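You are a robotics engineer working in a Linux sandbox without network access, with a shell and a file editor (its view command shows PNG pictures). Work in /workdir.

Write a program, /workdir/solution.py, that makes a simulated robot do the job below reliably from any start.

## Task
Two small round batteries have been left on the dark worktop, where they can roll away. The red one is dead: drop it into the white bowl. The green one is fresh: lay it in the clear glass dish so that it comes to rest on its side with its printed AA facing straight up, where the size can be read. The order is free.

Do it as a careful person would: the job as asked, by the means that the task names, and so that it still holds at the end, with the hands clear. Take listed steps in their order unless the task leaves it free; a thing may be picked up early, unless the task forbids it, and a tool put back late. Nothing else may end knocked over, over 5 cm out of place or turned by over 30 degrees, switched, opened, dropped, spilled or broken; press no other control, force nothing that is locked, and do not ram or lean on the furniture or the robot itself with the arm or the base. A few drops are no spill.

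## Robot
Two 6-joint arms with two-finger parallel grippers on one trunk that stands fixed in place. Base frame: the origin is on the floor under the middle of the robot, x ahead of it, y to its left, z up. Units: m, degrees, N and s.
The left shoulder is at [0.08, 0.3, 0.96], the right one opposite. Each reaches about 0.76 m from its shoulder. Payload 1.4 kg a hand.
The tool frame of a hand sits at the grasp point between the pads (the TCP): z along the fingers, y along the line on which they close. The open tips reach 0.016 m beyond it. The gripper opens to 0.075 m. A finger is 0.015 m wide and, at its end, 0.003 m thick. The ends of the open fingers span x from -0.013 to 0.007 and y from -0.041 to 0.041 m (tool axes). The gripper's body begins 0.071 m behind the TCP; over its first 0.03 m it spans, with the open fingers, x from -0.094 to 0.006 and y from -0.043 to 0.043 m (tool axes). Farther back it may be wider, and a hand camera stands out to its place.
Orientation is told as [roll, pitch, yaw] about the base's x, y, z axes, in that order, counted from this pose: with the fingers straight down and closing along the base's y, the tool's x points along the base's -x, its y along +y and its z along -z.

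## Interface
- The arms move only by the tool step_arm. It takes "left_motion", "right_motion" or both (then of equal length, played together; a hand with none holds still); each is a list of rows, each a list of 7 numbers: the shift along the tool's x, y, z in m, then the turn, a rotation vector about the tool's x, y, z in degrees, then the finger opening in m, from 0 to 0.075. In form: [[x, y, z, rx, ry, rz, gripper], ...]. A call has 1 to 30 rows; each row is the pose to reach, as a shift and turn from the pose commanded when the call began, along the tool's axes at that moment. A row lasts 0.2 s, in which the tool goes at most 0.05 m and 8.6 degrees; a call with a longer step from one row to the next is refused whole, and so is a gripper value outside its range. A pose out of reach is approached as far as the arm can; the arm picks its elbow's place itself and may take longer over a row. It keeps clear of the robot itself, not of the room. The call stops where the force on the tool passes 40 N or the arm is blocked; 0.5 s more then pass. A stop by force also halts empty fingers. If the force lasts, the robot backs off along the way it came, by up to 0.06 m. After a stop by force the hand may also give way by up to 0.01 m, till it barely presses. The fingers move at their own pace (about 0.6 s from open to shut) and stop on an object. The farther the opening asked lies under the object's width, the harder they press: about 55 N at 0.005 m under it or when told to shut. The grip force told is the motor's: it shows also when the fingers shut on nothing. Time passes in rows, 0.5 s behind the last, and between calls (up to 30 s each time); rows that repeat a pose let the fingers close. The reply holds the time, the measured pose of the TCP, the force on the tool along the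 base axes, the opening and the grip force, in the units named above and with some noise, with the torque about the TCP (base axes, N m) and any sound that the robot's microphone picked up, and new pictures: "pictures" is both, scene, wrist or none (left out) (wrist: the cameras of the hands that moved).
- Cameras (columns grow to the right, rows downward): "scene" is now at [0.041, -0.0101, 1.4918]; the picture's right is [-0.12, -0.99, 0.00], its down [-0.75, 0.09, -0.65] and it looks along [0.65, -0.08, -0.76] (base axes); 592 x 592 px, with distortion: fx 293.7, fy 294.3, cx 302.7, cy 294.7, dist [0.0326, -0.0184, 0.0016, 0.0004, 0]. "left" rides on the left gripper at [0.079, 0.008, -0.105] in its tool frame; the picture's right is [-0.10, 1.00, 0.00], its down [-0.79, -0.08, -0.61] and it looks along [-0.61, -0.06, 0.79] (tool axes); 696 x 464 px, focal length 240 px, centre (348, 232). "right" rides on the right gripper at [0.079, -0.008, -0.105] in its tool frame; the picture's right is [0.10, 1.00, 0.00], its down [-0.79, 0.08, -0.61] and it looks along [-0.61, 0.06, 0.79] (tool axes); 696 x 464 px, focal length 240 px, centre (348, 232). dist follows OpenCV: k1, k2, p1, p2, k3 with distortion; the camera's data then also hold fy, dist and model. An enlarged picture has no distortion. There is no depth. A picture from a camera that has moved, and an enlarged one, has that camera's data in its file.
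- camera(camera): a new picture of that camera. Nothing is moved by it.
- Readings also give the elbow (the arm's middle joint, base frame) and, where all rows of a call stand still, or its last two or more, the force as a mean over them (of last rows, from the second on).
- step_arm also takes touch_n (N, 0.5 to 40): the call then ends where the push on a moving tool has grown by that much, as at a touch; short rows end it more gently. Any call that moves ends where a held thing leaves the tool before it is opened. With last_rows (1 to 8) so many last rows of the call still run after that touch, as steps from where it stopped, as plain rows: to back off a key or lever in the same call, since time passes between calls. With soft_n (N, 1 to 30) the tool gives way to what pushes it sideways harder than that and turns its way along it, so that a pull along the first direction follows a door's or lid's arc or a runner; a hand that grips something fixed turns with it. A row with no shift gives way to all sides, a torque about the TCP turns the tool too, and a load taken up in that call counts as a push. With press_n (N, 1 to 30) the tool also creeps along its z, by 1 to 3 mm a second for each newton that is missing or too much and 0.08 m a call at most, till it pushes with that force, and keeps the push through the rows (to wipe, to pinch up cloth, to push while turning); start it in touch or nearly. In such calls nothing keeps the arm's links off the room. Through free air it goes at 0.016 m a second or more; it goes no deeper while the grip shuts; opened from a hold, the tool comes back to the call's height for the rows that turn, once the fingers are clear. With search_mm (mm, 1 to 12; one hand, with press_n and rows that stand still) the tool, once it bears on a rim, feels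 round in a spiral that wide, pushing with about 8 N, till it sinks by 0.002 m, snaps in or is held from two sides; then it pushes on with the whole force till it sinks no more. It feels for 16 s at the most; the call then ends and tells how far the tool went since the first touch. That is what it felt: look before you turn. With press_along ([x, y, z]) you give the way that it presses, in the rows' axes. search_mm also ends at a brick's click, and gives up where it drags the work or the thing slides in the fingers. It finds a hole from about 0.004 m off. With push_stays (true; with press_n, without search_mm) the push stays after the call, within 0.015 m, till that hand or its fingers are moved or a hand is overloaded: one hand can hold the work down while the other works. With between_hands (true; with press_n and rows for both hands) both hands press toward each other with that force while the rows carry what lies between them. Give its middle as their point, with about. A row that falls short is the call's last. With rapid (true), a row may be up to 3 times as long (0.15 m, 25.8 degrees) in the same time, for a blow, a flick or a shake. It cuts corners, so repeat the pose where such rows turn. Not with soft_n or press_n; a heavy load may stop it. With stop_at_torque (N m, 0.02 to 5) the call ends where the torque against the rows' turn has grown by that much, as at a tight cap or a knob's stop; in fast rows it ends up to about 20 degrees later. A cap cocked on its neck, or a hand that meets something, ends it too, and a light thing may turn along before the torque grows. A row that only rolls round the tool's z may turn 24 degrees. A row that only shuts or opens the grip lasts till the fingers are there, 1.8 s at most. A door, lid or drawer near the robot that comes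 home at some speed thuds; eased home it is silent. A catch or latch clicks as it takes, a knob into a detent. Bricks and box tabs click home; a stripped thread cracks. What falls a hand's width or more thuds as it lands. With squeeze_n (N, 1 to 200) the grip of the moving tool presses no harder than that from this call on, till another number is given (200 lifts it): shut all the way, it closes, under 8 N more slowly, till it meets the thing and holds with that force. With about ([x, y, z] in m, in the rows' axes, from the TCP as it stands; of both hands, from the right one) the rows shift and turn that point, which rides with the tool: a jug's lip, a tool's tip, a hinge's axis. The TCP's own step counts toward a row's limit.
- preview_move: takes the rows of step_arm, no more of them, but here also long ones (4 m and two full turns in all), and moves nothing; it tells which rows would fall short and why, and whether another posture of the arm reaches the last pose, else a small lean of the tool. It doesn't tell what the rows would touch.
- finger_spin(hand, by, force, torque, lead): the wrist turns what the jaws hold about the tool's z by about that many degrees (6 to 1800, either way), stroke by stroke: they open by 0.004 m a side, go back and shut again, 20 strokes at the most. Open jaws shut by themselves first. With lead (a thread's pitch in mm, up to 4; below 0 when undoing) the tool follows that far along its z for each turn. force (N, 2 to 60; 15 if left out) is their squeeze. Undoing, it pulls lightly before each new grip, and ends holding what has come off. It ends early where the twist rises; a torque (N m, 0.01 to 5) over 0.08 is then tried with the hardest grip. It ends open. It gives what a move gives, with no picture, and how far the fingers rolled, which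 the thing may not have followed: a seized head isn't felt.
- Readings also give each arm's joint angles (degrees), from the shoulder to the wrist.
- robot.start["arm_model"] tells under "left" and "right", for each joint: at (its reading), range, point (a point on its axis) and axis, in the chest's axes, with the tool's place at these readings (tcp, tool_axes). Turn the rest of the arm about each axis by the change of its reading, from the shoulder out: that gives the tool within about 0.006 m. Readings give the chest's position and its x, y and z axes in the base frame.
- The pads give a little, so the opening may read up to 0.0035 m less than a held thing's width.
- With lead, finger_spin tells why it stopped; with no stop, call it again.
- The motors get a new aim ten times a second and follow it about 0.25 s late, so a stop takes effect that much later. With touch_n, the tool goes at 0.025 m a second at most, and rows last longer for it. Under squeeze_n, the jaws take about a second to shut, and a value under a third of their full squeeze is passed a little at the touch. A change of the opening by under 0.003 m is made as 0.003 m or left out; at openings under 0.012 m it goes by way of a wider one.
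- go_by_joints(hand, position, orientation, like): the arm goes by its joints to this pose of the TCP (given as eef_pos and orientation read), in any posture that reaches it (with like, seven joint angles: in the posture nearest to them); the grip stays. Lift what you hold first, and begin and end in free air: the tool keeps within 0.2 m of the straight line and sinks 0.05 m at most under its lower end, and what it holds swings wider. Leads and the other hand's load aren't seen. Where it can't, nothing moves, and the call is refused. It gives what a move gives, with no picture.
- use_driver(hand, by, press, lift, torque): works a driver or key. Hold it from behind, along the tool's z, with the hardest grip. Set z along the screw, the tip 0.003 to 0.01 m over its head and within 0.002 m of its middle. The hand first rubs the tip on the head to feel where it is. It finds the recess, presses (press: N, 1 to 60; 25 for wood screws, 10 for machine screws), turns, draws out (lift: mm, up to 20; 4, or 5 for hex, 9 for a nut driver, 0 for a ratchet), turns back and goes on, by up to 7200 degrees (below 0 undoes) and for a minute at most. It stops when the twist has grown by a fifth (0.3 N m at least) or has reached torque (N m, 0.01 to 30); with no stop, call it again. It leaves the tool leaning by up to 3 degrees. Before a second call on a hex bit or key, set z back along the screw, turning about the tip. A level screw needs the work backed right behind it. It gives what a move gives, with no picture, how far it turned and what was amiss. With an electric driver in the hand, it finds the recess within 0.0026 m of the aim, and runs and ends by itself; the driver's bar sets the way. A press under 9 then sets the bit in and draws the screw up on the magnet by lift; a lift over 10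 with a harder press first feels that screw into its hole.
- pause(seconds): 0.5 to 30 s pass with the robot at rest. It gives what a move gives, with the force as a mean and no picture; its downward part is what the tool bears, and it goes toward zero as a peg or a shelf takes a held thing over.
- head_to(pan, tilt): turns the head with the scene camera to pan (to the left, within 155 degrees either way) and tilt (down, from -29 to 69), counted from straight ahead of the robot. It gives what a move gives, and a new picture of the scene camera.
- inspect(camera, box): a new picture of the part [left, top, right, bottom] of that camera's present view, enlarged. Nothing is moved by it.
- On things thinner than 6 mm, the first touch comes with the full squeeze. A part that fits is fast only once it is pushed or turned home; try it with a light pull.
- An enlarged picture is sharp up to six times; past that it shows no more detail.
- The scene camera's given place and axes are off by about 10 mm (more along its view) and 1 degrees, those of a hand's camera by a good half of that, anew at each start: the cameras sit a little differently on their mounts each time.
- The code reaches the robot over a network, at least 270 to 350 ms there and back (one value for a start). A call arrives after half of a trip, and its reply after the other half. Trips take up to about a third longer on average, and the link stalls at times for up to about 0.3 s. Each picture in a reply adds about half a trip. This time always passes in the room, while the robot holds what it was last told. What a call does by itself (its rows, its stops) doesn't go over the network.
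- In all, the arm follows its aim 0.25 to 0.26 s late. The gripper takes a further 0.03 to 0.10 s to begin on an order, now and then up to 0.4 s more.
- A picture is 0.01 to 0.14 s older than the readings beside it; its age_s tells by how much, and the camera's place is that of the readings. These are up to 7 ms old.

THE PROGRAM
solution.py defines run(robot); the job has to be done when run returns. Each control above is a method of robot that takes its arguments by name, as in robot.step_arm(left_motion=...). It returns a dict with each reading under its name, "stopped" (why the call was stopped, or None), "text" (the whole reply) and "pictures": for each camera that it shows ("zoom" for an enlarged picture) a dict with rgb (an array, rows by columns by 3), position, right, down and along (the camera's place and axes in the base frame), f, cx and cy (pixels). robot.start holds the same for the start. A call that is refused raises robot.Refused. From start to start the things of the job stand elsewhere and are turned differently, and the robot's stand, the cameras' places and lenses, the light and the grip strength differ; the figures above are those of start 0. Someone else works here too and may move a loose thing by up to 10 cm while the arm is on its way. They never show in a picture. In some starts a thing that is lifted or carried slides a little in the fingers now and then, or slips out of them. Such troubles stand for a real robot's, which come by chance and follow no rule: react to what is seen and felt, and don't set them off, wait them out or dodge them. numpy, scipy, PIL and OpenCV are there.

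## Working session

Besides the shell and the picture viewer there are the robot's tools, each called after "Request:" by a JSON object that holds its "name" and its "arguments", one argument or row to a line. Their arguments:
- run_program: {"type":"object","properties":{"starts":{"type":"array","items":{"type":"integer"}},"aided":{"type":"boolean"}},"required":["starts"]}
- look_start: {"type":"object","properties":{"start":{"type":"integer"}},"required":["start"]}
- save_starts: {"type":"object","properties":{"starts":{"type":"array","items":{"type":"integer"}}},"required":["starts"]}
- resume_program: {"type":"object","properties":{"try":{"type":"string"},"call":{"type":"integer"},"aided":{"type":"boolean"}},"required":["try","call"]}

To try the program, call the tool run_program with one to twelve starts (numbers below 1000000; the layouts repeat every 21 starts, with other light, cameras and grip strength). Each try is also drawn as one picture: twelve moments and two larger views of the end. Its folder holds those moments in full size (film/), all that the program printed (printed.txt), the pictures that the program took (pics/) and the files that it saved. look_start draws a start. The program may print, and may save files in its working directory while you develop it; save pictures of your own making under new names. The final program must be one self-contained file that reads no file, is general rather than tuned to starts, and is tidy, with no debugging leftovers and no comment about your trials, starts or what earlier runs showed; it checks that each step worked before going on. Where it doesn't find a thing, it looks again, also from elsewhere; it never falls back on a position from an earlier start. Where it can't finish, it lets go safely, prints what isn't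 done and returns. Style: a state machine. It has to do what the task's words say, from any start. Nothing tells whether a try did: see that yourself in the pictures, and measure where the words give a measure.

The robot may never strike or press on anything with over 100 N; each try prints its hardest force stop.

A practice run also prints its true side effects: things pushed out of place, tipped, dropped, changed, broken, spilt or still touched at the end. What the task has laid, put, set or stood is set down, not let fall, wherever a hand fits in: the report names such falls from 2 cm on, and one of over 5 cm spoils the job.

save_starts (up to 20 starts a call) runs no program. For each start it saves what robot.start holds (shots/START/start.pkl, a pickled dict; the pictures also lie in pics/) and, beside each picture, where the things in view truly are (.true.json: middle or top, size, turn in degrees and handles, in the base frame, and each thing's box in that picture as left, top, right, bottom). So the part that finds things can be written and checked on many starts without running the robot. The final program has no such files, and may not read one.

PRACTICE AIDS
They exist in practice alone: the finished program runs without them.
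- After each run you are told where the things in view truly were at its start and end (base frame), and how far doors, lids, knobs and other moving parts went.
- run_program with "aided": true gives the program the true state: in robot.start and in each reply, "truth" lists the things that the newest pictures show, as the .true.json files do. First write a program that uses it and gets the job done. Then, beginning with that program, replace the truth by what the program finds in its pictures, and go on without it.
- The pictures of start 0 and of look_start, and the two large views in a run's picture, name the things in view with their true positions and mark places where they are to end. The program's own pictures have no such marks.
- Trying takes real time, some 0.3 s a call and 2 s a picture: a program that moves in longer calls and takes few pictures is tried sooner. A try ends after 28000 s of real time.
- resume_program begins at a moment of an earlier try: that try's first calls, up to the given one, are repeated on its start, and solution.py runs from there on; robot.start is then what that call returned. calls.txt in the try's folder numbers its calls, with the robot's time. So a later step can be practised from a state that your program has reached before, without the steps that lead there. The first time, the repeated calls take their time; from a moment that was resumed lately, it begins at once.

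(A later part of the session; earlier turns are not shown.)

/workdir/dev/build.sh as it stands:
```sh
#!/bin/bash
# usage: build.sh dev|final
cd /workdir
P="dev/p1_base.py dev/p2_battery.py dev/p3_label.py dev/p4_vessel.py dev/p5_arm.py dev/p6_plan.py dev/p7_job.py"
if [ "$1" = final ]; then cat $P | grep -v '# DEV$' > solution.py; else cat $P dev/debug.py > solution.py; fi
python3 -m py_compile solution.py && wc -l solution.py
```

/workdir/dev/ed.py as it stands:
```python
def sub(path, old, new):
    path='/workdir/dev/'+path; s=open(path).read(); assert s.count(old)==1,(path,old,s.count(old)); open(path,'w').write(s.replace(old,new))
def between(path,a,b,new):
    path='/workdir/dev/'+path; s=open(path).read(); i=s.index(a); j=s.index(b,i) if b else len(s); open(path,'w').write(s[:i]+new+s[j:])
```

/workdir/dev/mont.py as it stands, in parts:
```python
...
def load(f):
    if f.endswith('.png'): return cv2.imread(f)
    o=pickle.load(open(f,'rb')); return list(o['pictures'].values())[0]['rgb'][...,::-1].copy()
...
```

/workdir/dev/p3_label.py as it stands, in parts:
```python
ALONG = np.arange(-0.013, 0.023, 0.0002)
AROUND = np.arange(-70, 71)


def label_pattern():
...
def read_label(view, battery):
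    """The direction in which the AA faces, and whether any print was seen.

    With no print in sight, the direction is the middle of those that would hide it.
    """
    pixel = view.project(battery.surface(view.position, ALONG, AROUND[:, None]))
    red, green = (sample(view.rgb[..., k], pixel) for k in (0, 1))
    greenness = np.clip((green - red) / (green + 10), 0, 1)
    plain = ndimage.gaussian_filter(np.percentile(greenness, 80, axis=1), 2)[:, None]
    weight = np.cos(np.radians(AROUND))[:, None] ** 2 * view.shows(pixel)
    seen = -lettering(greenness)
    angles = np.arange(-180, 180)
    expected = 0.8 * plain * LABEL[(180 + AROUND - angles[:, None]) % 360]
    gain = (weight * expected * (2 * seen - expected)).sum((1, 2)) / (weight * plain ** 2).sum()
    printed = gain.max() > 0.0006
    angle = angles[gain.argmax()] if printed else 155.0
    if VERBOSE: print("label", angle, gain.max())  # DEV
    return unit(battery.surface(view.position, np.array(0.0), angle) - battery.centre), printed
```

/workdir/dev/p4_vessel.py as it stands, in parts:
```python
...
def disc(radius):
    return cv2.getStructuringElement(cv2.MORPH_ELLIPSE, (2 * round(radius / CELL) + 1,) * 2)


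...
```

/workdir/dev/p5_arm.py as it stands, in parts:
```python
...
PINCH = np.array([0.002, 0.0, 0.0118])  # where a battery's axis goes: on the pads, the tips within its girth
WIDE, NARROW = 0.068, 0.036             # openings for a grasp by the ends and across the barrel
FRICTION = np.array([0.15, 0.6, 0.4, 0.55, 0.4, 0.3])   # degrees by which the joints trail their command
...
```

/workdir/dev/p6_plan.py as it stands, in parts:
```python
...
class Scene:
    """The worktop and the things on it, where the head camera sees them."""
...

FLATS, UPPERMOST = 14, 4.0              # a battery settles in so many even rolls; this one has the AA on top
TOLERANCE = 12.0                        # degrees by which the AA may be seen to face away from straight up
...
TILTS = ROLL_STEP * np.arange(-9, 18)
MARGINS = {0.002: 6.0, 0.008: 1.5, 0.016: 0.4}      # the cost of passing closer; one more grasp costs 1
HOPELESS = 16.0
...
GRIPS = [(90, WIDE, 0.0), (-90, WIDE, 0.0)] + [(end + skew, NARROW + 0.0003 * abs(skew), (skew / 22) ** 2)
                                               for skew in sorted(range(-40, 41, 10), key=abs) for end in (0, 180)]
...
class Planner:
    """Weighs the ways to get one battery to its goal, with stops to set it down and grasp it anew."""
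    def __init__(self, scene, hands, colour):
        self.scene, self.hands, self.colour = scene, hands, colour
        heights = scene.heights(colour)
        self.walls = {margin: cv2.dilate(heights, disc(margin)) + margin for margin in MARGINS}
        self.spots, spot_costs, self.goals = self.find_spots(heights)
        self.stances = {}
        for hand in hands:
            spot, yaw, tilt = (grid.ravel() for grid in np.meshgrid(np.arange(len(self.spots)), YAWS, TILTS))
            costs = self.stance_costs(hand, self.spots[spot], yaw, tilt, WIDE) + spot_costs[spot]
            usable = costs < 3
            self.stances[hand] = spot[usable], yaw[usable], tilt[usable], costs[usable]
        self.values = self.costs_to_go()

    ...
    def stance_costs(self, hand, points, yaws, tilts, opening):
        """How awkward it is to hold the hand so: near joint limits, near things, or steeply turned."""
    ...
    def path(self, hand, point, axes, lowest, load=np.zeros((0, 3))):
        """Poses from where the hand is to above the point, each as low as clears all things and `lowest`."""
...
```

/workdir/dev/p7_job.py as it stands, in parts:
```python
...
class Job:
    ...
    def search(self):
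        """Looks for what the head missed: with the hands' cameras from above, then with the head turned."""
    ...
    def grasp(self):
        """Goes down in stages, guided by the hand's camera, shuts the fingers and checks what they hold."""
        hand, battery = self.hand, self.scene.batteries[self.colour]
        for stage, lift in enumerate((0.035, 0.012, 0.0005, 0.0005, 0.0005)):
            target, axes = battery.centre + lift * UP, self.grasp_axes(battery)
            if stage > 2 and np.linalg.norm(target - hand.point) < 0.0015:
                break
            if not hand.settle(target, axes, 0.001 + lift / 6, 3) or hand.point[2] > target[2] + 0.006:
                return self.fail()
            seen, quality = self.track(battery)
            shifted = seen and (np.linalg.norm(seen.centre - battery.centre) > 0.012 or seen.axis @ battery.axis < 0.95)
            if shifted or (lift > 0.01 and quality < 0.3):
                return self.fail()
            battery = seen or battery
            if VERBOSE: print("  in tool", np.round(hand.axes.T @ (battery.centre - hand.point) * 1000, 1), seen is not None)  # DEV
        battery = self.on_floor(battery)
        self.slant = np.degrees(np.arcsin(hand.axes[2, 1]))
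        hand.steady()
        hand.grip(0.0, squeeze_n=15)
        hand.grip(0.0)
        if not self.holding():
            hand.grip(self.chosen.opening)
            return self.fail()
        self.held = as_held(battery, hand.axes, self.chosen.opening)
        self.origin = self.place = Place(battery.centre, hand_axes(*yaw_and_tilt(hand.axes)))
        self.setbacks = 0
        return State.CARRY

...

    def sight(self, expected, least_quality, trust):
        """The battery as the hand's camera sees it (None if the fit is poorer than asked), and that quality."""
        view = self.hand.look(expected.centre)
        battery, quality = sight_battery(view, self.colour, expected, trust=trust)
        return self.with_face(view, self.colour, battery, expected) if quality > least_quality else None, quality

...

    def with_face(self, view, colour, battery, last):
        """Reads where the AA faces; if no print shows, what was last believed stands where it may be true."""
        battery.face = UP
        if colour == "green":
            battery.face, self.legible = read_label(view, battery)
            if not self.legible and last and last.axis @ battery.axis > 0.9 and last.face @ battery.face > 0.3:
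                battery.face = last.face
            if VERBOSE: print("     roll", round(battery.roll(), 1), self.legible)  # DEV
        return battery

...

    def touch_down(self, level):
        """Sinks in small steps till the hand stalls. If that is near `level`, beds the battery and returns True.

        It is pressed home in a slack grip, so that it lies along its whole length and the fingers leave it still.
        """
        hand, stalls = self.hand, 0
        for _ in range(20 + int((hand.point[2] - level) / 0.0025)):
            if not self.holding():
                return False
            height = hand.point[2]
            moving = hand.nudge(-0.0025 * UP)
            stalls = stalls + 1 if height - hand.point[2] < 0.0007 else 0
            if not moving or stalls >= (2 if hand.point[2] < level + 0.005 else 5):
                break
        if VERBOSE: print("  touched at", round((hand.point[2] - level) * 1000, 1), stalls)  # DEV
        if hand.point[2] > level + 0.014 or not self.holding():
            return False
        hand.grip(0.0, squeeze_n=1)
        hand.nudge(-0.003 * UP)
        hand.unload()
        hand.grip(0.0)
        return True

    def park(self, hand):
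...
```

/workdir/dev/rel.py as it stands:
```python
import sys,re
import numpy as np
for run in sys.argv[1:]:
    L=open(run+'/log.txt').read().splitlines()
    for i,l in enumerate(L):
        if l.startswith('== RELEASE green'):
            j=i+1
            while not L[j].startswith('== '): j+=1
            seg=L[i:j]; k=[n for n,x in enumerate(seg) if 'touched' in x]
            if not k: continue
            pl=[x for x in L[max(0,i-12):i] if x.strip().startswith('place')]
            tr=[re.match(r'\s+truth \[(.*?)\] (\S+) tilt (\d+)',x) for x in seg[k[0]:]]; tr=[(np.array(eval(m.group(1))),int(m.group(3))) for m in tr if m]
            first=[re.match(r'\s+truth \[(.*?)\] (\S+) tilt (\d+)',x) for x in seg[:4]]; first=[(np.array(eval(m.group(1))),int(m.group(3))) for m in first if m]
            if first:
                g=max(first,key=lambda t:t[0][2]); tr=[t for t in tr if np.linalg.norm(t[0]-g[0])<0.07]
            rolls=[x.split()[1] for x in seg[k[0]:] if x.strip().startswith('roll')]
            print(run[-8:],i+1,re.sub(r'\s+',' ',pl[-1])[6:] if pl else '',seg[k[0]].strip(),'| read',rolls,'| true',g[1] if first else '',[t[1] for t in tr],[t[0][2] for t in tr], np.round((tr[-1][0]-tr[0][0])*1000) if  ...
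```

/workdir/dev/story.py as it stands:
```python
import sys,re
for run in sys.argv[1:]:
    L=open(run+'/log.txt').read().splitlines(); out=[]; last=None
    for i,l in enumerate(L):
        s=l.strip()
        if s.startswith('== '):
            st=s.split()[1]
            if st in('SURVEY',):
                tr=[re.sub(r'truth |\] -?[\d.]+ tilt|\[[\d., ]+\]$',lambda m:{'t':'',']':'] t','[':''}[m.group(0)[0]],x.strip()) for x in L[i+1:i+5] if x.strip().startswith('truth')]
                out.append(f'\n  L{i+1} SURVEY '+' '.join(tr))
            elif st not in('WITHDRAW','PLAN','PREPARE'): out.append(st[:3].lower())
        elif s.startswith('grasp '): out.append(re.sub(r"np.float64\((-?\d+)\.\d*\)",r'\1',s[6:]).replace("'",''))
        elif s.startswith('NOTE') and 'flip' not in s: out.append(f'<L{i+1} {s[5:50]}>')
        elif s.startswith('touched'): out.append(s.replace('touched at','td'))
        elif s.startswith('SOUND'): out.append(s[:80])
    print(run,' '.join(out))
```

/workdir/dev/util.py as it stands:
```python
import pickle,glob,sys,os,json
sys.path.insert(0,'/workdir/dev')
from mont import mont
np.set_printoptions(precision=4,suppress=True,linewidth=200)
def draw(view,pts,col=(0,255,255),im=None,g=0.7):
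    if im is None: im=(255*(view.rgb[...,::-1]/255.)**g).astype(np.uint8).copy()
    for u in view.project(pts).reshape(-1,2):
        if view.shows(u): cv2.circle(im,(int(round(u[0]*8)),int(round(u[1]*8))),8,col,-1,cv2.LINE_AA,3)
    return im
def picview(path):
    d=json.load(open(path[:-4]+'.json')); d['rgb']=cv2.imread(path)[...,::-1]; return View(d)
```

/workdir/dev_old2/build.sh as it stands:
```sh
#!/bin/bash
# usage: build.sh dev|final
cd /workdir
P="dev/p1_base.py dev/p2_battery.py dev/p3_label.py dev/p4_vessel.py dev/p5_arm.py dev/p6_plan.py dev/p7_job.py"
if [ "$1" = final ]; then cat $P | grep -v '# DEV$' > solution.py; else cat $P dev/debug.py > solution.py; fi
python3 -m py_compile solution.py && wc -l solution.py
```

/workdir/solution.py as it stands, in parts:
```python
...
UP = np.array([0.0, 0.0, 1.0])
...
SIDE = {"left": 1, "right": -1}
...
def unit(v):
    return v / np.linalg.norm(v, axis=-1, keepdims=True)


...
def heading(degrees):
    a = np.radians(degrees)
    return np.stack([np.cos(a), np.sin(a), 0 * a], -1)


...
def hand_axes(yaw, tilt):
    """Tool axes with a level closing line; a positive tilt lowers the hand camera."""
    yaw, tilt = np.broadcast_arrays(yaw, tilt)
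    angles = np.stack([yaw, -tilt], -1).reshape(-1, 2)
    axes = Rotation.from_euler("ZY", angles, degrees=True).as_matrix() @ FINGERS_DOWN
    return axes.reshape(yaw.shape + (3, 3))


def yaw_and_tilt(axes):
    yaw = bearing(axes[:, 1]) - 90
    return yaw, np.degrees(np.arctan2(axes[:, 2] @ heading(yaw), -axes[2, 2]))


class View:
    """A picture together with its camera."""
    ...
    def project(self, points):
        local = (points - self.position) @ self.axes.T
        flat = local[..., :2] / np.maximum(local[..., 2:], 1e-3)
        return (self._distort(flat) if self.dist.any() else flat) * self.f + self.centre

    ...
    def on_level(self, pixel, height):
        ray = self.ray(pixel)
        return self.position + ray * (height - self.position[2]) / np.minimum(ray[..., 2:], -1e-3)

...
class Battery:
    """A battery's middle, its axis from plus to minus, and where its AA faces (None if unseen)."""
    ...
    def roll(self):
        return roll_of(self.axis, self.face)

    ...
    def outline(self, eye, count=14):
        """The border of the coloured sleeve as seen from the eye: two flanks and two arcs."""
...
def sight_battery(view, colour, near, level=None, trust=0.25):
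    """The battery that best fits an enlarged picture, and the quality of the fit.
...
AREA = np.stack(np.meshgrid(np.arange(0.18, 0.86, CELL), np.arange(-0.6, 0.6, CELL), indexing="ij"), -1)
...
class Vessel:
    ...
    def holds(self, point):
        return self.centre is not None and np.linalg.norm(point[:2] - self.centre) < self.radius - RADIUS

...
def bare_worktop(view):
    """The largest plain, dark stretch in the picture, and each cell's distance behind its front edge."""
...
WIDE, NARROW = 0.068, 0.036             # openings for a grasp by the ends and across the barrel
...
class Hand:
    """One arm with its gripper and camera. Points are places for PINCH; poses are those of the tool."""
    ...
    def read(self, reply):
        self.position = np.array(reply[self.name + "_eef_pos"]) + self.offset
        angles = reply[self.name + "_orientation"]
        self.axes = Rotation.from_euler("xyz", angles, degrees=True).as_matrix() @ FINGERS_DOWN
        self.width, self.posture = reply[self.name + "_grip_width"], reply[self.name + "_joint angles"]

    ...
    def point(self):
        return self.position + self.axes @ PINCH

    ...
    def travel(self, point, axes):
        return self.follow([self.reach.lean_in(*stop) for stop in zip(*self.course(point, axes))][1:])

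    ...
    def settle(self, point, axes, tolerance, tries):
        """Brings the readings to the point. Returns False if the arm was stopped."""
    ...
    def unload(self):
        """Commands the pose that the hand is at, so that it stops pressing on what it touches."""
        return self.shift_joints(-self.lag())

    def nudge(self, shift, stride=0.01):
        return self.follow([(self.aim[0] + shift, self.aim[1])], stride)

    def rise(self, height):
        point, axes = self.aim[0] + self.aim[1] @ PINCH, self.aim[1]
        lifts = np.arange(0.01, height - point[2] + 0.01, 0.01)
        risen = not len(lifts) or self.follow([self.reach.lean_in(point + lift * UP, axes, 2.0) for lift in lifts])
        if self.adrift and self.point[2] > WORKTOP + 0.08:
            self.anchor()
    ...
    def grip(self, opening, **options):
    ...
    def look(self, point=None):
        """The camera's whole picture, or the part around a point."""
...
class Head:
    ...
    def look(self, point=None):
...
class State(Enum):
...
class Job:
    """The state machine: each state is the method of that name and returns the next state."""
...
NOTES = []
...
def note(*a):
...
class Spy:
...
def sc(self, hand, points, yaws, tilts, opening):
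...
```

```bash
cd /workdir; cat > /tmp/e.py <<'E'
import sys; sys.path.insert(0,'/workdir/dev')
from ed import *
sub('p3_label.py','''AROUND = np.arange(-70, 71)
''','''AROUND = np.arange(-70, 71)
OVERREAD = 3.2                      # degrees by which print on a barrel seen from its side reads as turned away
''')
sub('p3_label.py','''    if VERBOSE: print("label"''','''    angle -= OVERREAD * unit(np.cross(UP, battery.centre - view.position)) @ battery.axis
    if VERBOSE: print("label"''')
sub('p6_plan.py','FLATS, UPPERMOST = 14, 4.0 ','FLATS, UPPERMOST = 14, 6.5 ')
between('p7_job.py','    def touch_down(self, level):','        hand, stalls = self.hand, 0','''    def touch_down(self, level):
        """Sinks in small steps till the hand stalls. If that is near `level`, stops pressing and returns True."""
''')
sub('p7_job.py','''        hand.grip(0.0, squeeze_n=1)
        hand.nudge(-0.003 * UP)
        hand.unload()
        hand.grip(0.0)
        return True
''','''        hand.unload()
        return True
''')
sub('p7_job.py','''            seen, quality = self.track(battery)
''','''            seen, quality = self.track(battery, 0.0025)
''')
between('p7_job.py','    def sight(self, expected','    def with_face(','''    def sight(self, expected, least_quality, trust, leeway=np.inf):
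        """The battery as the hand's camera sees it (None if the fit is poorer than asked), and that quality.

        Its distance is the least sure part of a fit, so it is bent to keep the height within `leeway` of the expected.
        """
        view = self.hand.look(expected.centre)
        battery, quality = sight_battery(view, self.colour, expected, trust=trust)
        if quality <= least_quality:
            return None, quality
        self.with_face(view, self.colour, battery, expected)
        height = np.clip(battery.centre[2], expected.centre[2] - leeway, expected.centre[2] + leeway)
        if height != battery.centre[2]:
            battery.centre = view.on_level(view.project(battery.centre), height)
        return battery, quality

    def track(self, expected, leeway=np.inf):
        """A sighting from close by, where the ends are known and glass or fingers may spoil the outline."""
        return self.sight(expected, 0.7, 10.0, leeway)

''')
E
python3 /tmp/e.py; dev/build.sh dev; grep -h -A3 "inspect" runs/014_*/log.txt | grep -c "in tool"
python3 - <<'E'
# height changes between successive sightings in GRASP
import glob,re,numpy as np
D={}
for r in sorted(glob.glob('/workdir/runs/01[345]_*')):
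    st=None;prev=None;k=0;last=None
    for l in open(r+'/log.txt'):
        s=l.strip()
        if s.startswith('grasp '): ends='0.068' in s
        if s.startswith('== '):
            st=s.split()[1]; k=0; prev=None
        if s.startswith('fit'): last=float(re.search(r'\[(.*?)\]',s).group(1).split()[2])
        if s.startswith('in tool') and st=='GRASP' and 'True' in s:
            if prev is None: prev=917.1 if last>914.5 and 'r/015' else 912.1
            else: D.setdefault((ends,min(k,3)),[]).append(last-prev)
            prev=last;k+=1
for k in sorted(D): print(k,len(D[k]),np.round(np.percentile(D[k],[1,5,25,50,75,95,99]),1))
E
cat > /tmp/w.py <<'E'
import sys
exec(open('/workdir/solution.py').read()); exec(open('/workdir/dev/util.py').read())
class R: pass
VERBOSE=False
st=pickle.load(open(f'/workdir/shots/7/start.pkl','rb')); r=R(); r.start=st
hands=[Hand(r,n) for n in SIDE]; sc=Scene(); v=View(st['pictures']['scene'])
bare,sc.inland=bare_worktop(v); sc.clutter=(AREA[...,0]>0.70)
sc.vessels['red'].centre=np.array([0.467,0.279]); dc=sc.vessels['green'].centre=np.array([0.45,-0.2])
sc.batteries['green']=Battery(np.r_[dc,0.917],heading(0.)); pl=Planner(sc,hands,'green')
for name,rr,rel in (('tangent 30',0.03,90),('tangent 42',0.042,90),('tangent 50',0.05,90),('wall',0.057,90),('radial 25',0.025,0),('radial 35',0.035,0),('radial wall',0.044,0),('oblique 35',0.035,45),('oblique wall',0.045,45)):
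    out=[]
    for a in range(0,360,30):
        c=np.r_[dc,0.917]+rr*heading(float(a)); best=(99,'')
        for h in hands:
            for swing,op,k in GRIPS:
                cs=pl.stance_costs(h,np.tile(c,(len(TILTS),1)),np.full(len(TILTS),a+rel+swing),TILTS,op)+k
                if cs.min()<best[0]: best=(cs.min(),'E' if op==WIDE else 'A')
        out.append(f'{best[0]:5.1f}{best[1]}')
    print(f'{name:13}',*out)
E
python3 /tmp/w.py
```

```text
1343 solution.py
99
(False, 1) 58 [-3.5 -2.  -1.1 -0.6  0.4  5.9 12.7]
(False, 2) 53 [-7.7 -4.8 -0.7 -0.3  0.1  1.1  2.1]
(False, 3) 89 [-8.8 -3.6 -0.5 -0.1  0.4  4.6  9.2]
(True, 1) 167 [-2.5  0.1  0.5  0.8  1.1  1.7  2. ]
(True, 2) 157 [-0.9 -0.7 -0.1  0.2  0.4  0.7  1. ]
(True, 3) 124 [-0.5 -0.4 -0.2  0.   0.2  0.6  1. ]
tangent 30      0.5E   0.6E   0.6E   0.6A   0.6A   0.6E   0.5E   0.5E   0.6E   0.6A   0.6A   0.6E
tangent 42      2.8E   2.9E   2.9E   3.0E   1.0E   0.9E   0.9E   0.9E   0.9E   0.9E   3.0E   2.9E
tangent 50      4.2E  11.1E  11.2E   4.4E   3.8E   3.8E   3.8E   3.8E   3.8E   3.7E  11.3E  11.2E
wall           14.4E  14.5E  14.6E  14.5A  13.3E  13.7E  13.6E  13.9E  13.7E  13.2E  14.5A  14.6A
radial 25       0.0A   0.0A   0.0A   0.1A   0.1A   0.1A   0.0A   0.0A   0.1A   0.2A   0.1A   0.0A
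radial 35       0.4A   0.0A   0.1A   0.5A   0.2A   0.1A   0.0A   0.0A   0.1A   0.2A   0.1A   0.1A
radial wall     0.7A   0.7A   0.8A   0.8A   0.7A   0.6A   0.2A   0.6A   0.6A   0.7A   0.8A   0.8A
oblique 35      0.7A   0.7A   0.7A   0.6A   0.6A   0.5A   0.5A   0.6A   0.7A   0.7A   0.7A   0.6A
oblique wall    3.0A   3.1A   3.0A   2.7A   3.0A   2.8A   2.5A   2.8A   2.6A   2.7A   3.1A   3.0A
```

```bash
cd /workdir; cat > /tmp/e.py <<'E'
import sys; sys.path.insert(0,'/workdir/dev')
from ed import *
sub('p7_job.py','self.track(battery, 0.0025)','self.track(battery, 0.002)')
sub('p5_arm.py','''WIDE, NARROW = 0.068, 0.036             # openings for a grasp by the ends and across the barrel''',
'''WIDE, NARROW, SLIM = 0.068, 0.036, 0.022    # openings: for the ends, across the barrel, and the same beside a wall''')
between('p6_plan.py','MARGINS = ','\nGrasp = ','''MARGINS = {-0.004: 6.0, 0.002: 4.5, 0.008: 1.5, 0.016: 0.4}     # the cost of passing closer; one more grasp costs 1
HOPELESS = 20.0
# The hand's yaw from the battery's axis, the opening and the cost: by the ends, or across, more or less squarely.
GRIPS = [(90, WIDE, 0.0), (-90, WIDE, 0.0), (0, SLIM, 1.0), (180, SLIM, 1.0)]
GRIPS += [(end + skew, NARROW + 0.0003 * abs(skew), (skew / 22) ** 2) for skew in range(-40, 41, 10) for end in (0, 180)]
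''')
sub('p6_plan.py','''        self.walls = {margin: cv2.dilate(heights, disc(margin)) + margin for margin in MARGINS}
''','''        self.walls = {margin: (cv2.dilate if margin > 0 else cv2.erode)(heights, disc(abs(margin))) + margin
                      for margin in MARGINS}
''')
E
python3 /tmp/e.py; dev/build.sh dev; sed -i "s/'E' if op==WIDE else 'A'/'E' if op==WIDE else 'S' if op==SLIM else 'A'/" /tmp/w.py; python3 /tmp/w.py; python3 dev/plan_test.py 2 3 6 8 14 15 20
```

```text
1344 solution.py
tangent 30      0.5E   0.6E   0.6E   0.6A   0.6A   0.6E   0.5E   0.5E   0.6E   0.6A   0.6A   0.6E
tangent 42      2.8E   2.9E   2.9E   3.0E   1.0E   0.9E   0.9E   0.9E   0.9E   0.9E   3.0E   2.9E
tangent 50      4.2E   9.3S   9.2S   4.4E   3.8E   3.8E   3.8E   3.8E   3.8E   3.7E   9.1S   9.1S
wall           12.0E  12.1S  12.0S  12.1E  11.2E  11.4E  11.4E  11.5E  11.4E  11.1E  12.0S  12.0S
radial 25       0.0A   0.0A   0.0A   0.1A   0.1A   0.1A   0.0A   0.0A   0.1A   0.2A   0.1A   0.0A
radial 35       0.4A   0.0A   0.1A   0.5A   0.2A   0.1A   0.0A   0.0A   0.1A   0.2A   0.1A   0.1A
radial wall     0.7A   0.7A   0.8A   0.8A   0.7A   0.6A   0.2A   0.6A   0.6A   0.7A   0.8A   0.8A
oblique 35      0.7A   0.7A   0.7A   0.6A   0.6A   0.5A   0.5A   0.6A   0.7A   0.7A   0.7A   0.6A
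oblique wall    1.9S   1.9S   1.9S   2.1S   1.8S   1.8S   1.8S   1.8S   2.0S   2.1S   1.9S   1.9S
2 17 0.2s r:lE 15(0.0)>39*r20(0.8) | g:rE 18(0.1)>26*r35(1.6) | g:rE 10(0.1)>36*r7(0.2)
3 34 0.4s r:lA30 28(0.0)>15*r43(0.4) | g:lE 8(0.0)>18[0.46 0.08]r33(1.4) | g:rE 36(0.1)>10*r7(0.1)
6 49 0.8s r:rA0 44(0.6)>44[ 0.42 -0.08]r43(2.2) | r:lE 26(0.1)>15*r22(0.5) | g:rE 15(0.0)>23*r35(1.4) | g:rE 10(0.0)>36*r7(0.2)
8 56 0.8s r:lA0 18(0.0)>15*r43(0.4) | g:rE 36(2.2)>44[ 0.42 -0.04]r35(1.8) | g:rE 8(0.0)>33*r6(0.3)
14 18 0.2s r:rA0 36(0.1)>36[0.54 0.  ]r43(4.4) | r:lE 33(2.2)>28*r37(0.4) | g:rE 36(0.1)>26[ 0.58 -0.12]r33(2.3) | g:rE 44(0.2)>21*r9(0.9)
15 21 0.2s r:lA0 15(0.0)>18*r43(0.4) | g:rE 41(0.2)>31[ 0.58 -0.08]r33(3.1) | g:rE 44(0.2)>18[ 0.54 -0.12]r7(1.7) | g:rE 36(0.1)>36*r7(0.3)
20 34 0.4s r:lA0 28(0.0)>18*r43(0.5) | g:rA-20 31(0.6)>31[ 0.46 -0.04]r43(2.8) | g:rE 36(0.1)>10*r7(0.1)
```

```bash
cd /workdir; cat > dev/bench2.py <<'E'


# wall bench
import random
CYCLES = 3
class Bench(Job):
    cycles = 0
    def done(self, colour): return colour == 'red' or Job.done(self, colour)
    def release(self):
        ok = self.chosen.opening == WIDE and self.scene.vessels['green'].holds(self.place.point)
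        st = Job.release(self)
        hand, b = self.hand, self.scene.batteries['green']
        if st is State.WITHDRAW and ok and self.cycles < CYCLES and abs(b.roll()) < 15:
            self.cycles += 1; note('SWEEP')
            out = unit(np.cross(b.axis, UP)) * (1 if self.cycles % 2 else -1)
            yaw = yaw_and_tilt(hand.axes)[0]
            hand.rise(hand.point[2] + 0.06); hand.grip(0.0)
            axes = hand_axes(yaw, 32 if out @ heading(yaw) > 0 else 10)
            start = b.centre - 0.018 * out
            hand.travel(start + 0.05 * UP, axes); hand.settle(start + 0.002 * UP, axes, 0.002, 3)
            dist = 0.058 - (b.centre[:2] - self.scene.vessels['green'].centre) @ out[:2]
            for k in range(1, 5): hand.settle(start + 0.002 * UP + out * (dist + 0.006) * k / 4, axes, 0.002, 2)
            hand.nudge(-0.012 * out); self.plans = 0
        return st
def run(robot):
    out = sys.stdout; sys.stdout = open('log.txt', 'w', buffering=1)
    try:
        job = Bench(Spy(robot)); job.run()
        print('calls', job.robot.n, 'cycles', job.cycles, job.done('green'), NOTES, file=out)
    except Exception: traceback.print_exc(file=out)
    sys.stdout.close(); sys.stdout = out
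E
dev/build.sh dev; cat dev/bench2.py >> solution.py
```

```text
1344 solution.py
```

Request:
{"name": "run_program", "arguments": {
  "starts": [133,135,136],
  "aided": true
}}

```text
start 133: the program ran to its end; ended at 1411 s after 642 calls; force stops 0; side effects: glass dish was pushed out of place; picture: runs/016_start133/film.png
truly, at the start (base frame, m): aa battery middle [0.443, 0.059, 0.912], turned -74.0 degrees; glass dish top [0.449, -0.135, 0.91], turned 30.0 degrees; aa battery middle [0.553, 0.098, 0.912], turned -38.0 degrees; bowl top [0.467, 0.279, 0.912], turned 97.0 degrees; white breakfast bowl middle [0.467, 0.279, 0.936], turned 97.0 degrees; glass dish middle [0.449, -0.135, 0.928], turned 30.0 degrees; coffee tally sheet middle [0.56, -0.425, 0.905], its own corners [[0.421, -0.325, 0.905], [0.429, -0.535, 0.905], [0.699, -0.525, 0.905], [0.691, -0.315, 0.906]], 100% lying open; pen middle [0.578, -0.399, 0.909], turned -165.0 degrees; cutlery drawer middle [0.618, 0.035, 0.792], slid to 0.0 (shut 0.0, open 0.44); yellow onion middle [0.564, -0.619, 0.946], turned -81.0 degrees; drip grid middle [0.723, -0.225, 0.925], turned -90.0 degrees; mild coffee pod middle [0.667, -0.062, 0.922], turned 176.0 degrees; snack bar middle [0.445, -0.62, 0.629], turned -88.0 degrees; snack bar middle [0.445, -0.619, 0.609], turned -90.0 degrees; mild coffee pod middle [0.666, -0.007, 0.922], turned 178.0 degrees; snack bar middle [0.487, -0.621, 0.629], turned -92.0 degrees
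truly, at the end (base frame, m): aa battery middle [0.468, -0.209, 0.917], turned -80.0 degrees; glass dish top [0.468, -0.203, 0.91], turned 25.0 degrees; aa battery middle [0.553, 0.098, 0.912], turned -38.0 degrees; bowl top [0.467, 0.279, 0.912], turned 97.0 degrees; red onion middle [0.497, -0.617, 0.963], turned -50.0 degrees; white breakfast bowl middle [0.467, 0.279, 0.936], turned 97.0 degrees; red onion middle [0.464, -0.662, 0.947], turned 155.0 degrees; red onion middle [0.463, -0.709, 0.986], turned -152.0 degrees; yellow onion middle [0.442, -0.74, 0.939], turned -176.0 degrees; red onion middle [0.525, -0.658, 0.938], turned -7.0 degrees; red onion middle [0.526, -0.694, 0.985], turned 141.0 degrees; coffee tally sheet middle [0.56, -0.425, 0.905], its own corners [[0.421, -0.325, 0.905], [0.429, -0.535, 0.905], [0.699, -0.525, 0.905], [0.691, -0.315, 0.906]], 100% lying open; yellow onion middle [0.564, -0.619, 0.946], turned -81.0 degrees; red onion middle [0.498, -0.709, 0.937], turned -118.0 degrees; red onion middle [0.413, -0.789, 0.947], turned -106.0 degrees; pen middle [0.578, -0.399, 0.909], turned -165.0 degrees
truly, parts that move: cutlery drawer slides from 0 (shut) to 440 (open) mm: 0 at the start, 0 to 0 on the way, 0 at the end; pod chamber lid turns from 0 (shut) to 85 (open) degrees: -0 at the start, -0 to -0 on the way, -0 at the end; large cup key slides from 0 (shut) to 3 (open) mm: -0 at the start, -0 to -0 on the way, -0 at the end; small cup key slides from 0 (shut) to 3 (open) mm: -0 at the start, -0 to -0 on the way, -0 at the end; oven temperature dial turns from 0 (shut) to 260 (open) degrees: -0 at the start, -0 to -0 on the way, -0 at the end; pan drawer slides from 0 (shut) to 440 (open) mm: 0 at the start, 0 to 0 on the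 way, 0 at the end
calls 642 cycles 3 True ['MOVED white bowl [0.474 0.288] [0.496 0.302]', 'MOVED white bowl [0.496 0.302] [0.5   0.316]', 'MOVED white bowl [0.496 0.316] [0.474 0.288]', 'MOVED white bowl [0.474 0.29 ] [0.496 0.3  ]', 'MOVED white bowl [0.474 0.286] [0.496 0.316]', 'MOVED white bowl [0.496 0.316] [0.474 0.288]', 'SWEEP', 'MOVED white bowl [0.474 0.288] [0.496 0.302]', 'MOVED white bowl [0.496 0.302] [0.498 0.316]', 'MOVED white bowl [0.474 0.288] [0.5   0.314]', 'MOVED white bowl [0.472 0.292] [0.496 0.302]', 'MOVED white bowl [0.496 0.302] [0.496 0.316]', 'MOVED white bowl [0.498 0.316] [0.476 0.292]', 'MOVED white bowl [0.496 0.302] [0.474 0.294]', 'MOVED white bowl [0.474 0.29 ] [0.496 0.302]', 'MOVED white bowl [0.496 0.302] [0.496 0.316]', 'MOVED white bowl [0.474 0.288] [0.498 0.316]', 'SWEEP', 'MOVED white bowl [0.474 0.288] [0.496 0.316]', 'SWEEP', 'MOVED white bowl [0.496 0.302] [0.476 0.288]', 'MOVED white bowl [0.474 0.29 ] [0.498 0.316]', 'MOVED white bowl [0.474 0.288] [0.498 0.316]', 'MOVED white bowl [0.474 0.29 ] [0.5   0.316]', 'MOVED white bowl [0.5   0.316] [0.474 0.288]', 'MOVED white bowl [0.474 0.288] [0.498 0.316]', 'loose [ 5.5 -0.1  6.2]', 'loose [ 5.5 -0.1  6.7]', 'MOVED white bowl [0.474 0.29 ] [0.498 0.316]', 'MOVED white bowl [0.498 0.316] [0.474 0.286]']

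start 135: the program ran to its end; ended at 195 s after 77 calls; force stops 0; side effects: none; picture: runs/016_start135/film.png
truly, at the start (base frame, m): aa battery middle [0.463, 0.005, 0.912], turned -35.0 degrees; glass dish top [0.483, -0.25, 0.91], turned 150.0 degrees; aa battery middle [0.586, -0.009, 0.912], turned 119.0 degrees; bowl top [0.483, 0.195, 0.912], turned 145.0 degrees; glass dish middle [0.483, -0.25, 0.928], turned 150.0 degrees; white breakfast bowl middle [0.483, 0.195, 0.936], turned 145.0 degrees; oven temperature dial middle [0.369, 0.63, 0.805], turned to -0.0 degrees (shut 0.0, open 260.0); coffee tally sheet middle [0.56, -0.475, 0.905], its own corners [[0.421, -0.375, 0.905], [0.429, -0.585, 0.905], [0.699, -0.575, 0.905], [0.691, -0.365, 0.906]], 100% lying open; pen middle [0.578, -0.449, 0.909], turned -165.0 degrees; mild coffee pod middle [0.667, -0.112, 0.922], turned 176.0 degrees; cutlery drawer middle [0.618, -0.015, 0.792], slid to 0.0 (shut 0.0, open 0.44); mild coffee pod middle [0.666, -0.057, 0.922], turned 178.0 degrees; drip grid middle [0.723, -0.275, 0.925], turned -90.0 degrees; long coffee pod middle [0.724, -0.112, 0.922], turned 178.0 degrees
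truly, at the end (base frame, m): aa battery middle [0.427, -0.255, 0.917], turned -85.0 degrees; glass dish top [0.471, -0.252, 0.91], turned 149.0 degrees; aa battery middle [0.586, -0.009, 0.912], turned 119.0 degrees; bowl top [0.483, 0.195, 0.912], turned 145.0 degrees; glass dish middle [0.471, -0.252, 0.928], turned 149.0 degrees; red onion middle [0.497, -0.667, 0.963], turned -50.0 degrees; coffee tally sheet middle [0.56, -0.475, 0.905], its own corners [[0.421, -0.375, 0.905], [0.429, -0.585, 0.905], [0.699, -0.575, 0.905], [0.691, -0.365, 0.906]], 100% lying open; oven temperature dial middle [0.369, 0.63, 0.805], turned to -0.0 degrees (shut 0.0, open 260.0); red onion middle [0.464, -0.712, 0.947], turned 155.0 degrees; pen middle [0.578, -0.449, 0.909], turned -165.0 degrees; red onion middle [0.463, -0.759, 0.986], turned -152.0 degrees; white breakfast bowl middle [0.483, 0.195, 0.936], turned 145.0 degrees; red onion middle [0.525, -0.708, 0.938], turned -7.0 degrees; yellow onion middle [0.564, -0.669, 0.946], turned -81.0 degrees; red onion middle [0.526, -0.744, 0.985], turned 141.0 degrees; yellow onion middle [0.442, -0.79, 0.939], turned -176.0 degrees
truly, parts that move: oven temperature dial turns from 0 (shut) to 260 (open) degrees: -0 at the start, -0 to -0 on the way, -0 at the end; cutlery drawer slides from 0 (shut) to 440 (open) mm: 0 at the start, 0 to 0 on the way, 0 at the end; pod chamber lid turns from 0 (shut) to 85 (open) degrees: -0 at the start, -0 to -0 on the way, -0 at the end; small cup key slides from 0 (shut) to 3 (open) mm: -0 at the start, -0 to -0 on the way, -0 at the end; pan drawer slides from 0 (shut) to 440 (open) mm: 0 at the start, 0 to 0 on the way, 0 at the end
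calls 77 cycles 1 True ['SWEEP']

start 136: the program ran to its end; ended at 1319 s after 670 calls; force stops 1, the hardest at 40 N; side effects: none; picture: runs/016_start136/film.png
truly, at the start (base frame, m): aa battery middle [0.508, 0.073, 0.912], turned -75.0 degrees; glass dish top [0.4, -0.182, 0.91], turned 41.0 degrees; aa battery middle [0.363, 0.184, 0.912], turned 178.0 degrees; bowl top [0.484, 0.265, 0.912], turned 82.0 degrees; white breakfast bowl middle [0.484, 0.265, 0.936], turned 82.0 degrees; red onion middle [0.447, -0.617, 0.963], turned -50.0 degrees; red onion middle [0.414, -0.662, 0.947], turned 155.0 degrees; coffee tally sheet middle [0.51, -0.425, 0.905], its own corners [[0.371, -0.325, 0.905], [0.379, -0.535, 0.905], [0.649, -0.525, 0.905], [0.641, -0.315, 0.906]], 100% lying open; red onion middle [0.413, -0.709, 0.986], turned -152.0 degrees; pen middle [0.528, -0.399, 0.909], turned -165.0 degrees; red onion middle [0.475, -0.658, 0.938], turned -7.0 degrees; yellow onion middle [0.514, -0.619, 0.946], turned -81.0 degrees; glass dish middle [0.4, -0.182, 0.928], turned 41.0 degrees; yellow onion middle [0.392, -0.74, 0.939], turned -176.0 degrees; red onion middle [0.476, -0.694, 0.985], turned 141.0 degrees; red onion middle [0.448, -0.709, 0.937], turned -118.0 degrees
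truly, at the end (base frame, m): aa battery middle [0.372, -0.196, 0.917], turned -30.0 degrees; glass dish top [0.386, -0.182, 0.91], turned 44.0 degrees; aa battery middle [0.363, 0.184, 0.912], turned 178.0 degrees; bowl top [0.484, 0.265, 0.912], turned 82.0 degrees; red onion middle [0.447, -0.617, 0.963], turned -50.0 degrees; red onion middle [0.414, -0.662, 0.947], turned 155.0 degrees; red onion middle [0.413, -0.709, 0.986], turned -152.0 degrees; coffee tally sheet middle [0.51, -0.425, 0.905], its own corners [[0.371, -0.325, 0.905], [0.379, -0.535, 0.905], [0.649, -0.525, 0.905], [0.641, -0.315, 0.906]], 100% lying open; white breakfast bowl middle [0.484, 0.265, 0.936], turned 82.0 degrees; red onion middle [0.475, -0.658, 0.938], turned -7.0 degrees; red onion middle [0.476, -0.694, 0.985], turned 141.0 degrees; yellow onion middle [0.514, -0.619, 0.946], turned -81.0 degrees; pen middle [0.528, -0.399, 0.909], turned -165.0 degrees; yellow onion middle [0.392, -0.74, 0.939], turned -176.0 degrees; glass dish middle [0.386, -0.182, 0.928], turned 44.0 degrees; red onion middle [0.448, -0.709, 0.937], turned -118.0 degrees
truly, parts that move: pod chamber lid turns from 0 (shut) to 85 (open) degrees: -0 at the start, -0 to -0 on the way, -0 at the end; large cup key slides from 0 (shut) to 3 (open) mm: -0 at the start, -0 to -0 on the way, -0 at the end; oven temperature dial turns from 0 (shut) to 260 (open) degrees: -0 at the start, -0 to -0 on the way, -0 at the end; small cup key slides from 0 (shut) to 3 (open) mm: -0 at the start, -0 to -0 on the way, -0 at the end; cutlery drawer slides from 0 (shut) to 440 (open) mm: 0 at the start, 0 to 0 on the way, 0 at the end
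calls 670 cycles 3 True ['FAIL green approach 1020', 'SWEEP', 'STOP stopped in row 1 (right hand): the force on the tool passed its limit at 40 N (the readings are from after the stop); the commanded pose is now the measured one []', 'FAIL green grasp 1042', 'SWEEP', 'SWEEP']
```

```bash
cd /workdir; for r in runs/016_*; do echo $r; python3 dev/story.py $r | sed -E 's/<L[0-9]+ MOVED[^>]*>//g; s/\[0.553, 0.098, 0.912\] t 0//; s/\[0.363, 0.184, 0.912\] t 0//' | cut -c1-260; grep -n "tv glass" $r/log.txt | awk -F'tv glass dish' '{if($2!=p)printf "%s%s ", $1+0,$2; p=$2}' | tr -d ' '; echo; done; grep -n "vessel white" runs/016_start133/log.txt | head -8; python3 dev/rel.py runs/016_* | sed 's/np.float64//g'
```

```text
runs/016_start133
runs/016_start133 
  L16 SURVEY [0.443, 0.059, 0.912] t 0    (right, 90, 43, 0.068) 0.58 23 app 
  L56 SURVEY [0.443, 0.059, 0.912] t 0    (right, 90, 43, 0.068) 0.52 23 app  
  L91 SURVEY [0.443, 0.059, 0.912] t 0    (right, 90, 43, 0.068) 0.52 25 app  
  L125 SURVEY [0.443, 0.059, 0.912] t 0    (right, 90, 43, 0.068) 0.52 26 app  
  L159 SURVEY [0.443, 0.059, 0.912] t 0    (right, 90, 43, 0.068) 0.52 23 app  
  L193 SURVEY [0.443, 0.059, 0.912] t 0    (right, 90, 43, 0.068) 0.52 23 app gra car   rel td -4.7 2 <L331 SWEEP> 
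  L353 SURVEY [0.387, -0.14, 0.917] t 7    (right, 90, 0, 0.068) 6.52 25 app gra car   rel td 4.9 2 
  L502 SURVEY [0.437, -0.139, 0.917] t 38    (right, 90, 30, 0.068) 3.6 25 app  
  L536 SURVEY [0.437, -0.139, 0.917] t 38    (right, 90, 30, 0.068) 3.58 26 app  
  L571 SURVEY [0.437, -0.139, 0.917] t 38    (right, 180, 25, 0.036) 3.44 28 app gra car  rel td 9.1 5 
  L700 SURVEY [0.502, 0.025, 0.912] t 33    (left, 90, 43, 0.068) 1.99 28 app 
  L738 SURVEY [0.502, 0.025, 0.912] t 33    (left, 90, 41, 0.068) 1.83 29 app  
  L773 SURVEY [0.502, 0.025, 0.912] t 33    (left, 90, 41, 0.068) 1.88 29 app  
  L807 SURVEY [0.502, 0.025, 0.912] t 33    (left, 90, 38, 0.068) 2.27 26 app gra car rel td -5.7 2 
  L940 SURVEY [0.446, 0.101, 0.912] t 13    (right, 90, 43, 0.068) 1.3 27 app  
  L974 SURVEY [0.446, 0.101, 0.912] t 13    (right, 90, 43, 0.068) 1.3 29 app  
  L1008 SURVEY [0.446, 0.101, 0.912] t 13    (right, 90, 43, 0.068) 1.3 28 app gra car  rel td -8.6 2 <L1140 SWEEP> 
  L1163 SURVEY [0.477, -0.226, 0.917] t 25    (right, -90, -10, 0.068) 2.19 28 app 
  L1202 SURVEY [0.477, -0.226, 0.917] t 25    (right, -90, -10, 0.068) 2.18 26 app  
  L1238 SURVEY [0.477, -0.226, 0.917] t 25    (right, -90, -10, 0.068) 2.18 29 app gra car rel td -0.2 2 <L1379 SWEEP> 
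  L1401 SURVEY [0.504, -0.203, 0.917] t 29    (right, -90, 36, 0.068) 5.55 28 app  
  L1438 SURVEY [0.504, -0.203, 0.917] t 29    (right, -90, 36, 0.068) 5.5 27 app  
  L1475 SURVEY [0.504, -0.203, 0.917] t 29    (right, -90, 36, 0.068) 5.61 25 app  
  L1512 SURVEY [0.504, -0.203, 0.917] t 29    (right, -90, 36, 0.068) 5.65 26 app gra car   rel td 0.4 2 
  L1658 SURVEY [0.456, -0.051, 0.912] t 57    (left, 90, 43, 0.068) 3.22 26 app gra car rel td -2.5 2 
  L1817 SURVEY [0.448, 0.062, 0.912] t 12    (right, 90, 43, 0.068) 1.37 26 app gra car  <L1916 loose [ 5.5 -0.1  6.2]> <L1927 loose [ 5.5 -0.1  6.7]> rel td 2.1 2 
  L1965 SURVEY [0.445, -0.017, 0.912] t 13    (right, 90, 38, 0.068) 0.21 25 app  
  L1999 SURVEY [0.445, -0.017, 0.912] t 13    (right, 90, 38, 0.068) 0.21 28 app  
  L2034 SURVEY [0.445, -0.017, 0.912] t 13    (right, 90, 41, 0.068) 0.26 25 app gra car rel td -1.2 2 
  L2157 SURVEY [0.468, -0.209, 0.917] t 39    fin
5[0.449,-0.135,0.928]349[0.432,-0.137,0.928]433[0.429,-0.141,0.935]468[0.431,-0.139,0.928]1159[0.466,-0.194,0.928]1167[0.463,-0.2,0.928]1398[0.489,-0.198,0.928]1405[0.467,-0.203,0.928]1579[0.468,-0.203,0.928]
runs/016_start135
runs/016_start135 
  L16 SURVEY [0.463, 0.005, 0.912] t 0  [0.586, -0.009, 0.912] t 0  (right, 90, 43, 0.068) 0.57 23 app 
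  L58 SURVEY [0.463, 0.005, 0.912] t 0  [0.586, -0.009, 0.912] t 0  (right, 90, 43, 0.068) 0.52 24 app gra car rel td 0.4 2 <L198 SWEEP> 
  L219 SURVEY [0.427, -0.255, 0.917] t 48  [0.586, -0.009, 0.912] t 0  fin
4[0.483,-0.25,0.928]197[0.483,-0.251,0.928]216[0.471,-0.252,0.928]
runs/016_start136
runs/016_start136 
  L16 SURVEY [0.508, 0.073, 0.912] t 0    (right, 90, 43, 0.068) 0.56 29 app <L47 FAIL green approach 1020> 
  L55 SURVEY [0.475, 0.147, 0.912] t 25    (left, 0, 7, 0.036) 3.91 29 app 
  L95 SURVEY [0.475, 0.147, 0.912] t 25    (left, 0, 7, 0.036) 3.95 31 app gra car rel td 0.6 2 
  L223 SURVEY [0.442, 0.085, 0.912] t 39    (left, -90, -12, 0.068) 2.03 30 app gra car rel td 9.2 5 
  L361 SURVEY [0.402, 0.089, 0.912] t 13    (right, 90, 38, 0.068) 0.33 30 app 
  L399 SURVEY [0.402, 0.089, 0.912] t 13    (right, 90, 38, 0.068) 0.33 31 app gra car rel td -7.2 2 <L547 SWEEP> 
  L567 SURVEY [0.338, -0.19, 0.917] t 32    (right, 90, 5, 0.068) 6.7 34 app gra <L645 STOP stopped in row 1 (right hand): the force> car rel td 11.0 5 
  L738 SURVEY [0.419, -0.026, 0.912] t 13    (left, -90, 10, 0.068) 0.34 34 app gra <L788 FAIL green grasp 1042> 
  L796 SURVEY [0.419, -0.026, 0.912] t 13    (right, -90, 10, 0.068) 0.89 34 app gra car rel td 5.8 5 <L912 SWEEP> 
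  L934 SURVEY [0.368, -0.179, 0.917] t 39    (right, -90, -5, 0.068) 3.78 34 app gra car rel td 9.7 5 
  L1066 SURVEY [0.411, -0.027, 0.912] t 24    (right, -90, 10, 0.068) 0.13 34 app gra car rel td 4.7 2 <L1202 SWEEP> 
  L1220 SURVEY [0.394, -0.177, 0.917] t 64    (right, -90, 20, 0.068) 3.89 34 app gra car rel td 5.7 5 
  L1362 SURVEY [0.419, 0.1, 0.912] t 88    (left, 90, 38, 0.068) 2.38 33 app (left, 90, 43, 0.068) 3.73 33 app gra car rel td -1.8 2 
  L1521 SURVEY [0.402, 0.084, 0.912] t 39    (left, -90, -10, 0.068) 1.89 33 app gra car rel td 2.2 2 
  L1677 SURVEY [0.398, 0.121, 0.912] t 105    (left, -90, -5, 0.068) 4.43 33 app gra car rel td -0.9 2 
  L1826 SURVEY [0.398, 0.084, 0.912] t 64    (left, -90, -7, 0.068) 2.89 33 app gra car rel td 2.6 2 
  L1986 SURVEY [0.404, 0.088, 0.912] t 13    (right, 90, 43, 0.068) 1.25 33 app gra car rel td -10.9 2 
  L2144 SURVEY [0.372, -0.196, 0.917] t 39    fin
5[0.4,-0.182,0.928]563[0.382,-0.184,0.928]703[0.381,-0.184,0.928]903[0.382,-0.184,0.928]1217[0.386,-0.182,0.928]
22:     vessel white bowl [0.472 0.294] 0.61 old None
41:     vessel white bowl [0.474 0.288] 0.62 old 0.54
61:     vessel white bowl [0.474 0.288] 0.62 old 0.59
81:     vessel white bowl [0.496 0.302] 0.59 old 0.56
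96:     vessel white bowl [0.496 0.302] 0.62 old 0.62
115:     vessel white bowl [0.5   0.316] 0.6 old 0.57
130:     vessel white bowl [0.496 0.316] 0.6 old 0.57
149:     vessel white bowl [0.474 0.288] 0.62 old 0.59
start133 298  [ 0.44 -0.124 0.917] [0. 2.6] 0.28 roll 4.5 touched at -4.7 2 | read ['4.7', '6.5'] | true 40 [41, 39] [(0.918), (0.917)] [ 0.  0. -1.]
start133 465  [ 0.442 -0.126 0.917] [-30. 15.4] 3.65 roll 84.7 touched at 4.9 2 | read ['84.7', '87.3'] | true 35 [36, 38] [(0.919), (0.917)] [ 0. -1. -2.]
start133 664  [0.5 0.04 0.912] [45. 25.7] 3.35 roll 85.6 touched at 9.1 5 | read ['85.9'] | true 53 [50, 33] [(0.912), (0.912)] [ 2. -2.  0.]
start133 900  [0.46 0.12 0.912] [15. 5.1] 2.44 roll 57.7 touched at -5.7 2 | read ['57.6', '64.1'] | true 6 [6, 13] [(0.913), (0.912)] [-1.  0. -1.]
start133 1103  [ 0.432 -0.111 0.917] [-60. -10.3] 1.09 roll 8.2 touched at -8.6 2 | read ['7.9', '-42.0'] | true 40 [40, 87] [(0.918), (0.917)] [ 3. -5. -1.]
start133 1344  [ 0.492 -0.192 0.917] [ 0. 36.] 0.61 roll 11.4 touched at -0.2 2 | read ['8.5', '-104.6'] | true 32 [35, 144] [(0.92), (0.917)] [-14.   0.  -3.]
start133 1619  [ 0.46 -0.04 0.912] [90. 38.6] 4.65 roll 109.5 touched at 0.4 2 | read [] | true 32 [31, 57] [(0.913), (0.912)] [ 0.  3. -1.]
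start133 1775  [0.46 0.08 0.912] [ 60. -10.3] 3.11 roll 57.3 touched at -2.5 2 | read ['55.5', '60.0'] | true 9 [8, 12] [(0.915), (0.912)] [ 1. -1. -3.]
start133 1929  [0.46 0. 0.912] [30. 12.9] 1.32 roll 32.9 touched at 2.1 2 | read ['33.5', '32.9'] | true 13 [13, 13] [(0.912), (0.912)] [0. 0. 0.]
start133 2118  [ 0.476 -0.194 0.917] [15. 15.4] 0.02 roll 7.3 touched at -1.2 2 | read ['7.2', '6.2'] | true 37 [38, 39] [(0.918), (0.917)] [ 0.  0. -1.]
start135 170  [ 0.494 -0.266 0.917] [ 0. 20.6] 0.01 roll 7.5 touched at 0.4 2 | read ['7.6', '4.4'] | true 35 [35, 39] [(0.918), (0.917)] [ 0. -1. -1.]
start136 183  [0.46 0.12 0.912] [-30. 7.7] 3.49 roll 67.2 touched at 0.6 2 | read ['81.5'] | true 39 [38, 39] [(0.912), (0.912)] [0. 0. 0.]
start136 324  [0.42 0.12 0.912] [-75. 36.] 1.48 roll 33.1 touched at 9.2 5 | read ['31.7', '31.7'] | true 11 [14, 13] [(0.915), (0.912)] [-1. -1. -3.]
start136 511  [ 0.414 -0.158 0.917] [15. 12.9] 0.02 roll 7.5 touched at -7.2 2 | read ['8.4', '9.0'] | true 40 [39, 39] [(0.918), (0.917)] [-1.  0. -1.]
start136 700  [0.42 0. 0.912] [-225. -23.1] 2.62 roll 36.0 touched at 11.0 5 | read ['33.2', '35.9'] | true 13 [15, 13] [(0.916), (0.912)] [ 0.  0. -4.]
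start136 881  [ 0.416 -0.162 0.917] [ 0. 36.] 0.24 roll 6.4 touched at 5.8 5 | read ['2.6', '2.9'] | true 35 [38, 39] [(0.918), (0.917)] [ 0.  0. -1.]
start136 1030  [0.42 0. 0.912] [75. 33.4] 3.09 roll 82.7 touched at 9.7 5 | read [] | true 2 [2, 24] [(0.914), (0.912)] [-1. -3. -2.]
start136 1172  [ 0.416 -0.16 0.917] [ 0. 33.4] 0.21 roll 6.0 touched at 4.7 2 | read ['4.3', '3.3'] | true 35 [38, 38] [(0.918), (0.917)] [ 1.  5. -1.]
start136 1325  [0.42 0.12 0.912] [-255. 36.] 3.77 roll 108.5 touched at 5.7 5 | read ['108.0'] | true 48 [47, 88] [(0.914), (0.912)] [-2.  5. -2.]
start136 1479  [0.42 0.12 0.912] [-120. -12.9] 3.47 roll 84.2 touched at -1.8 2 | read ['84.2', '90.5'] | true 33 [33, 39] [(0.914), (0.912)] [ 0.  1. -2.]
start136 1639  [0.42 0.12 0.912] [-75. 41.1] 1.57 roll 32.5 touched at 2.2 2 | read ['32.2', '32.2'] | true 10 [12, 105] [(0.915), (0.912)] [-7. 31. -3.]
start136 1785  [0.42 0.12 0.912] [30. 43.7] 4.31 roll 111.9 touched at -0.9 2 | read ['112.1', '112.0'] | true 64 [64, 64] [(0.914), (0.912)] [ 0.  0. -2.]
start136 1948  [0.42 0.12 0.912] [-75. 43.7] 2.56 roll 60.8 touched at 2.6 2 | read ['60.0', '59.9'] | true 17 [17, 13] [(0.914), (0.912)] [-1.  0. -2.]
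start136 2100  [ 0.39 -0.175 0.917] [60. -7.7] 0.87 roll 8.4 touched at -10.9 2 | read ['10.1', '10.0'] | true 37 [38, 39] [(0.917), (0.917)] [0. 0. 0.]
```

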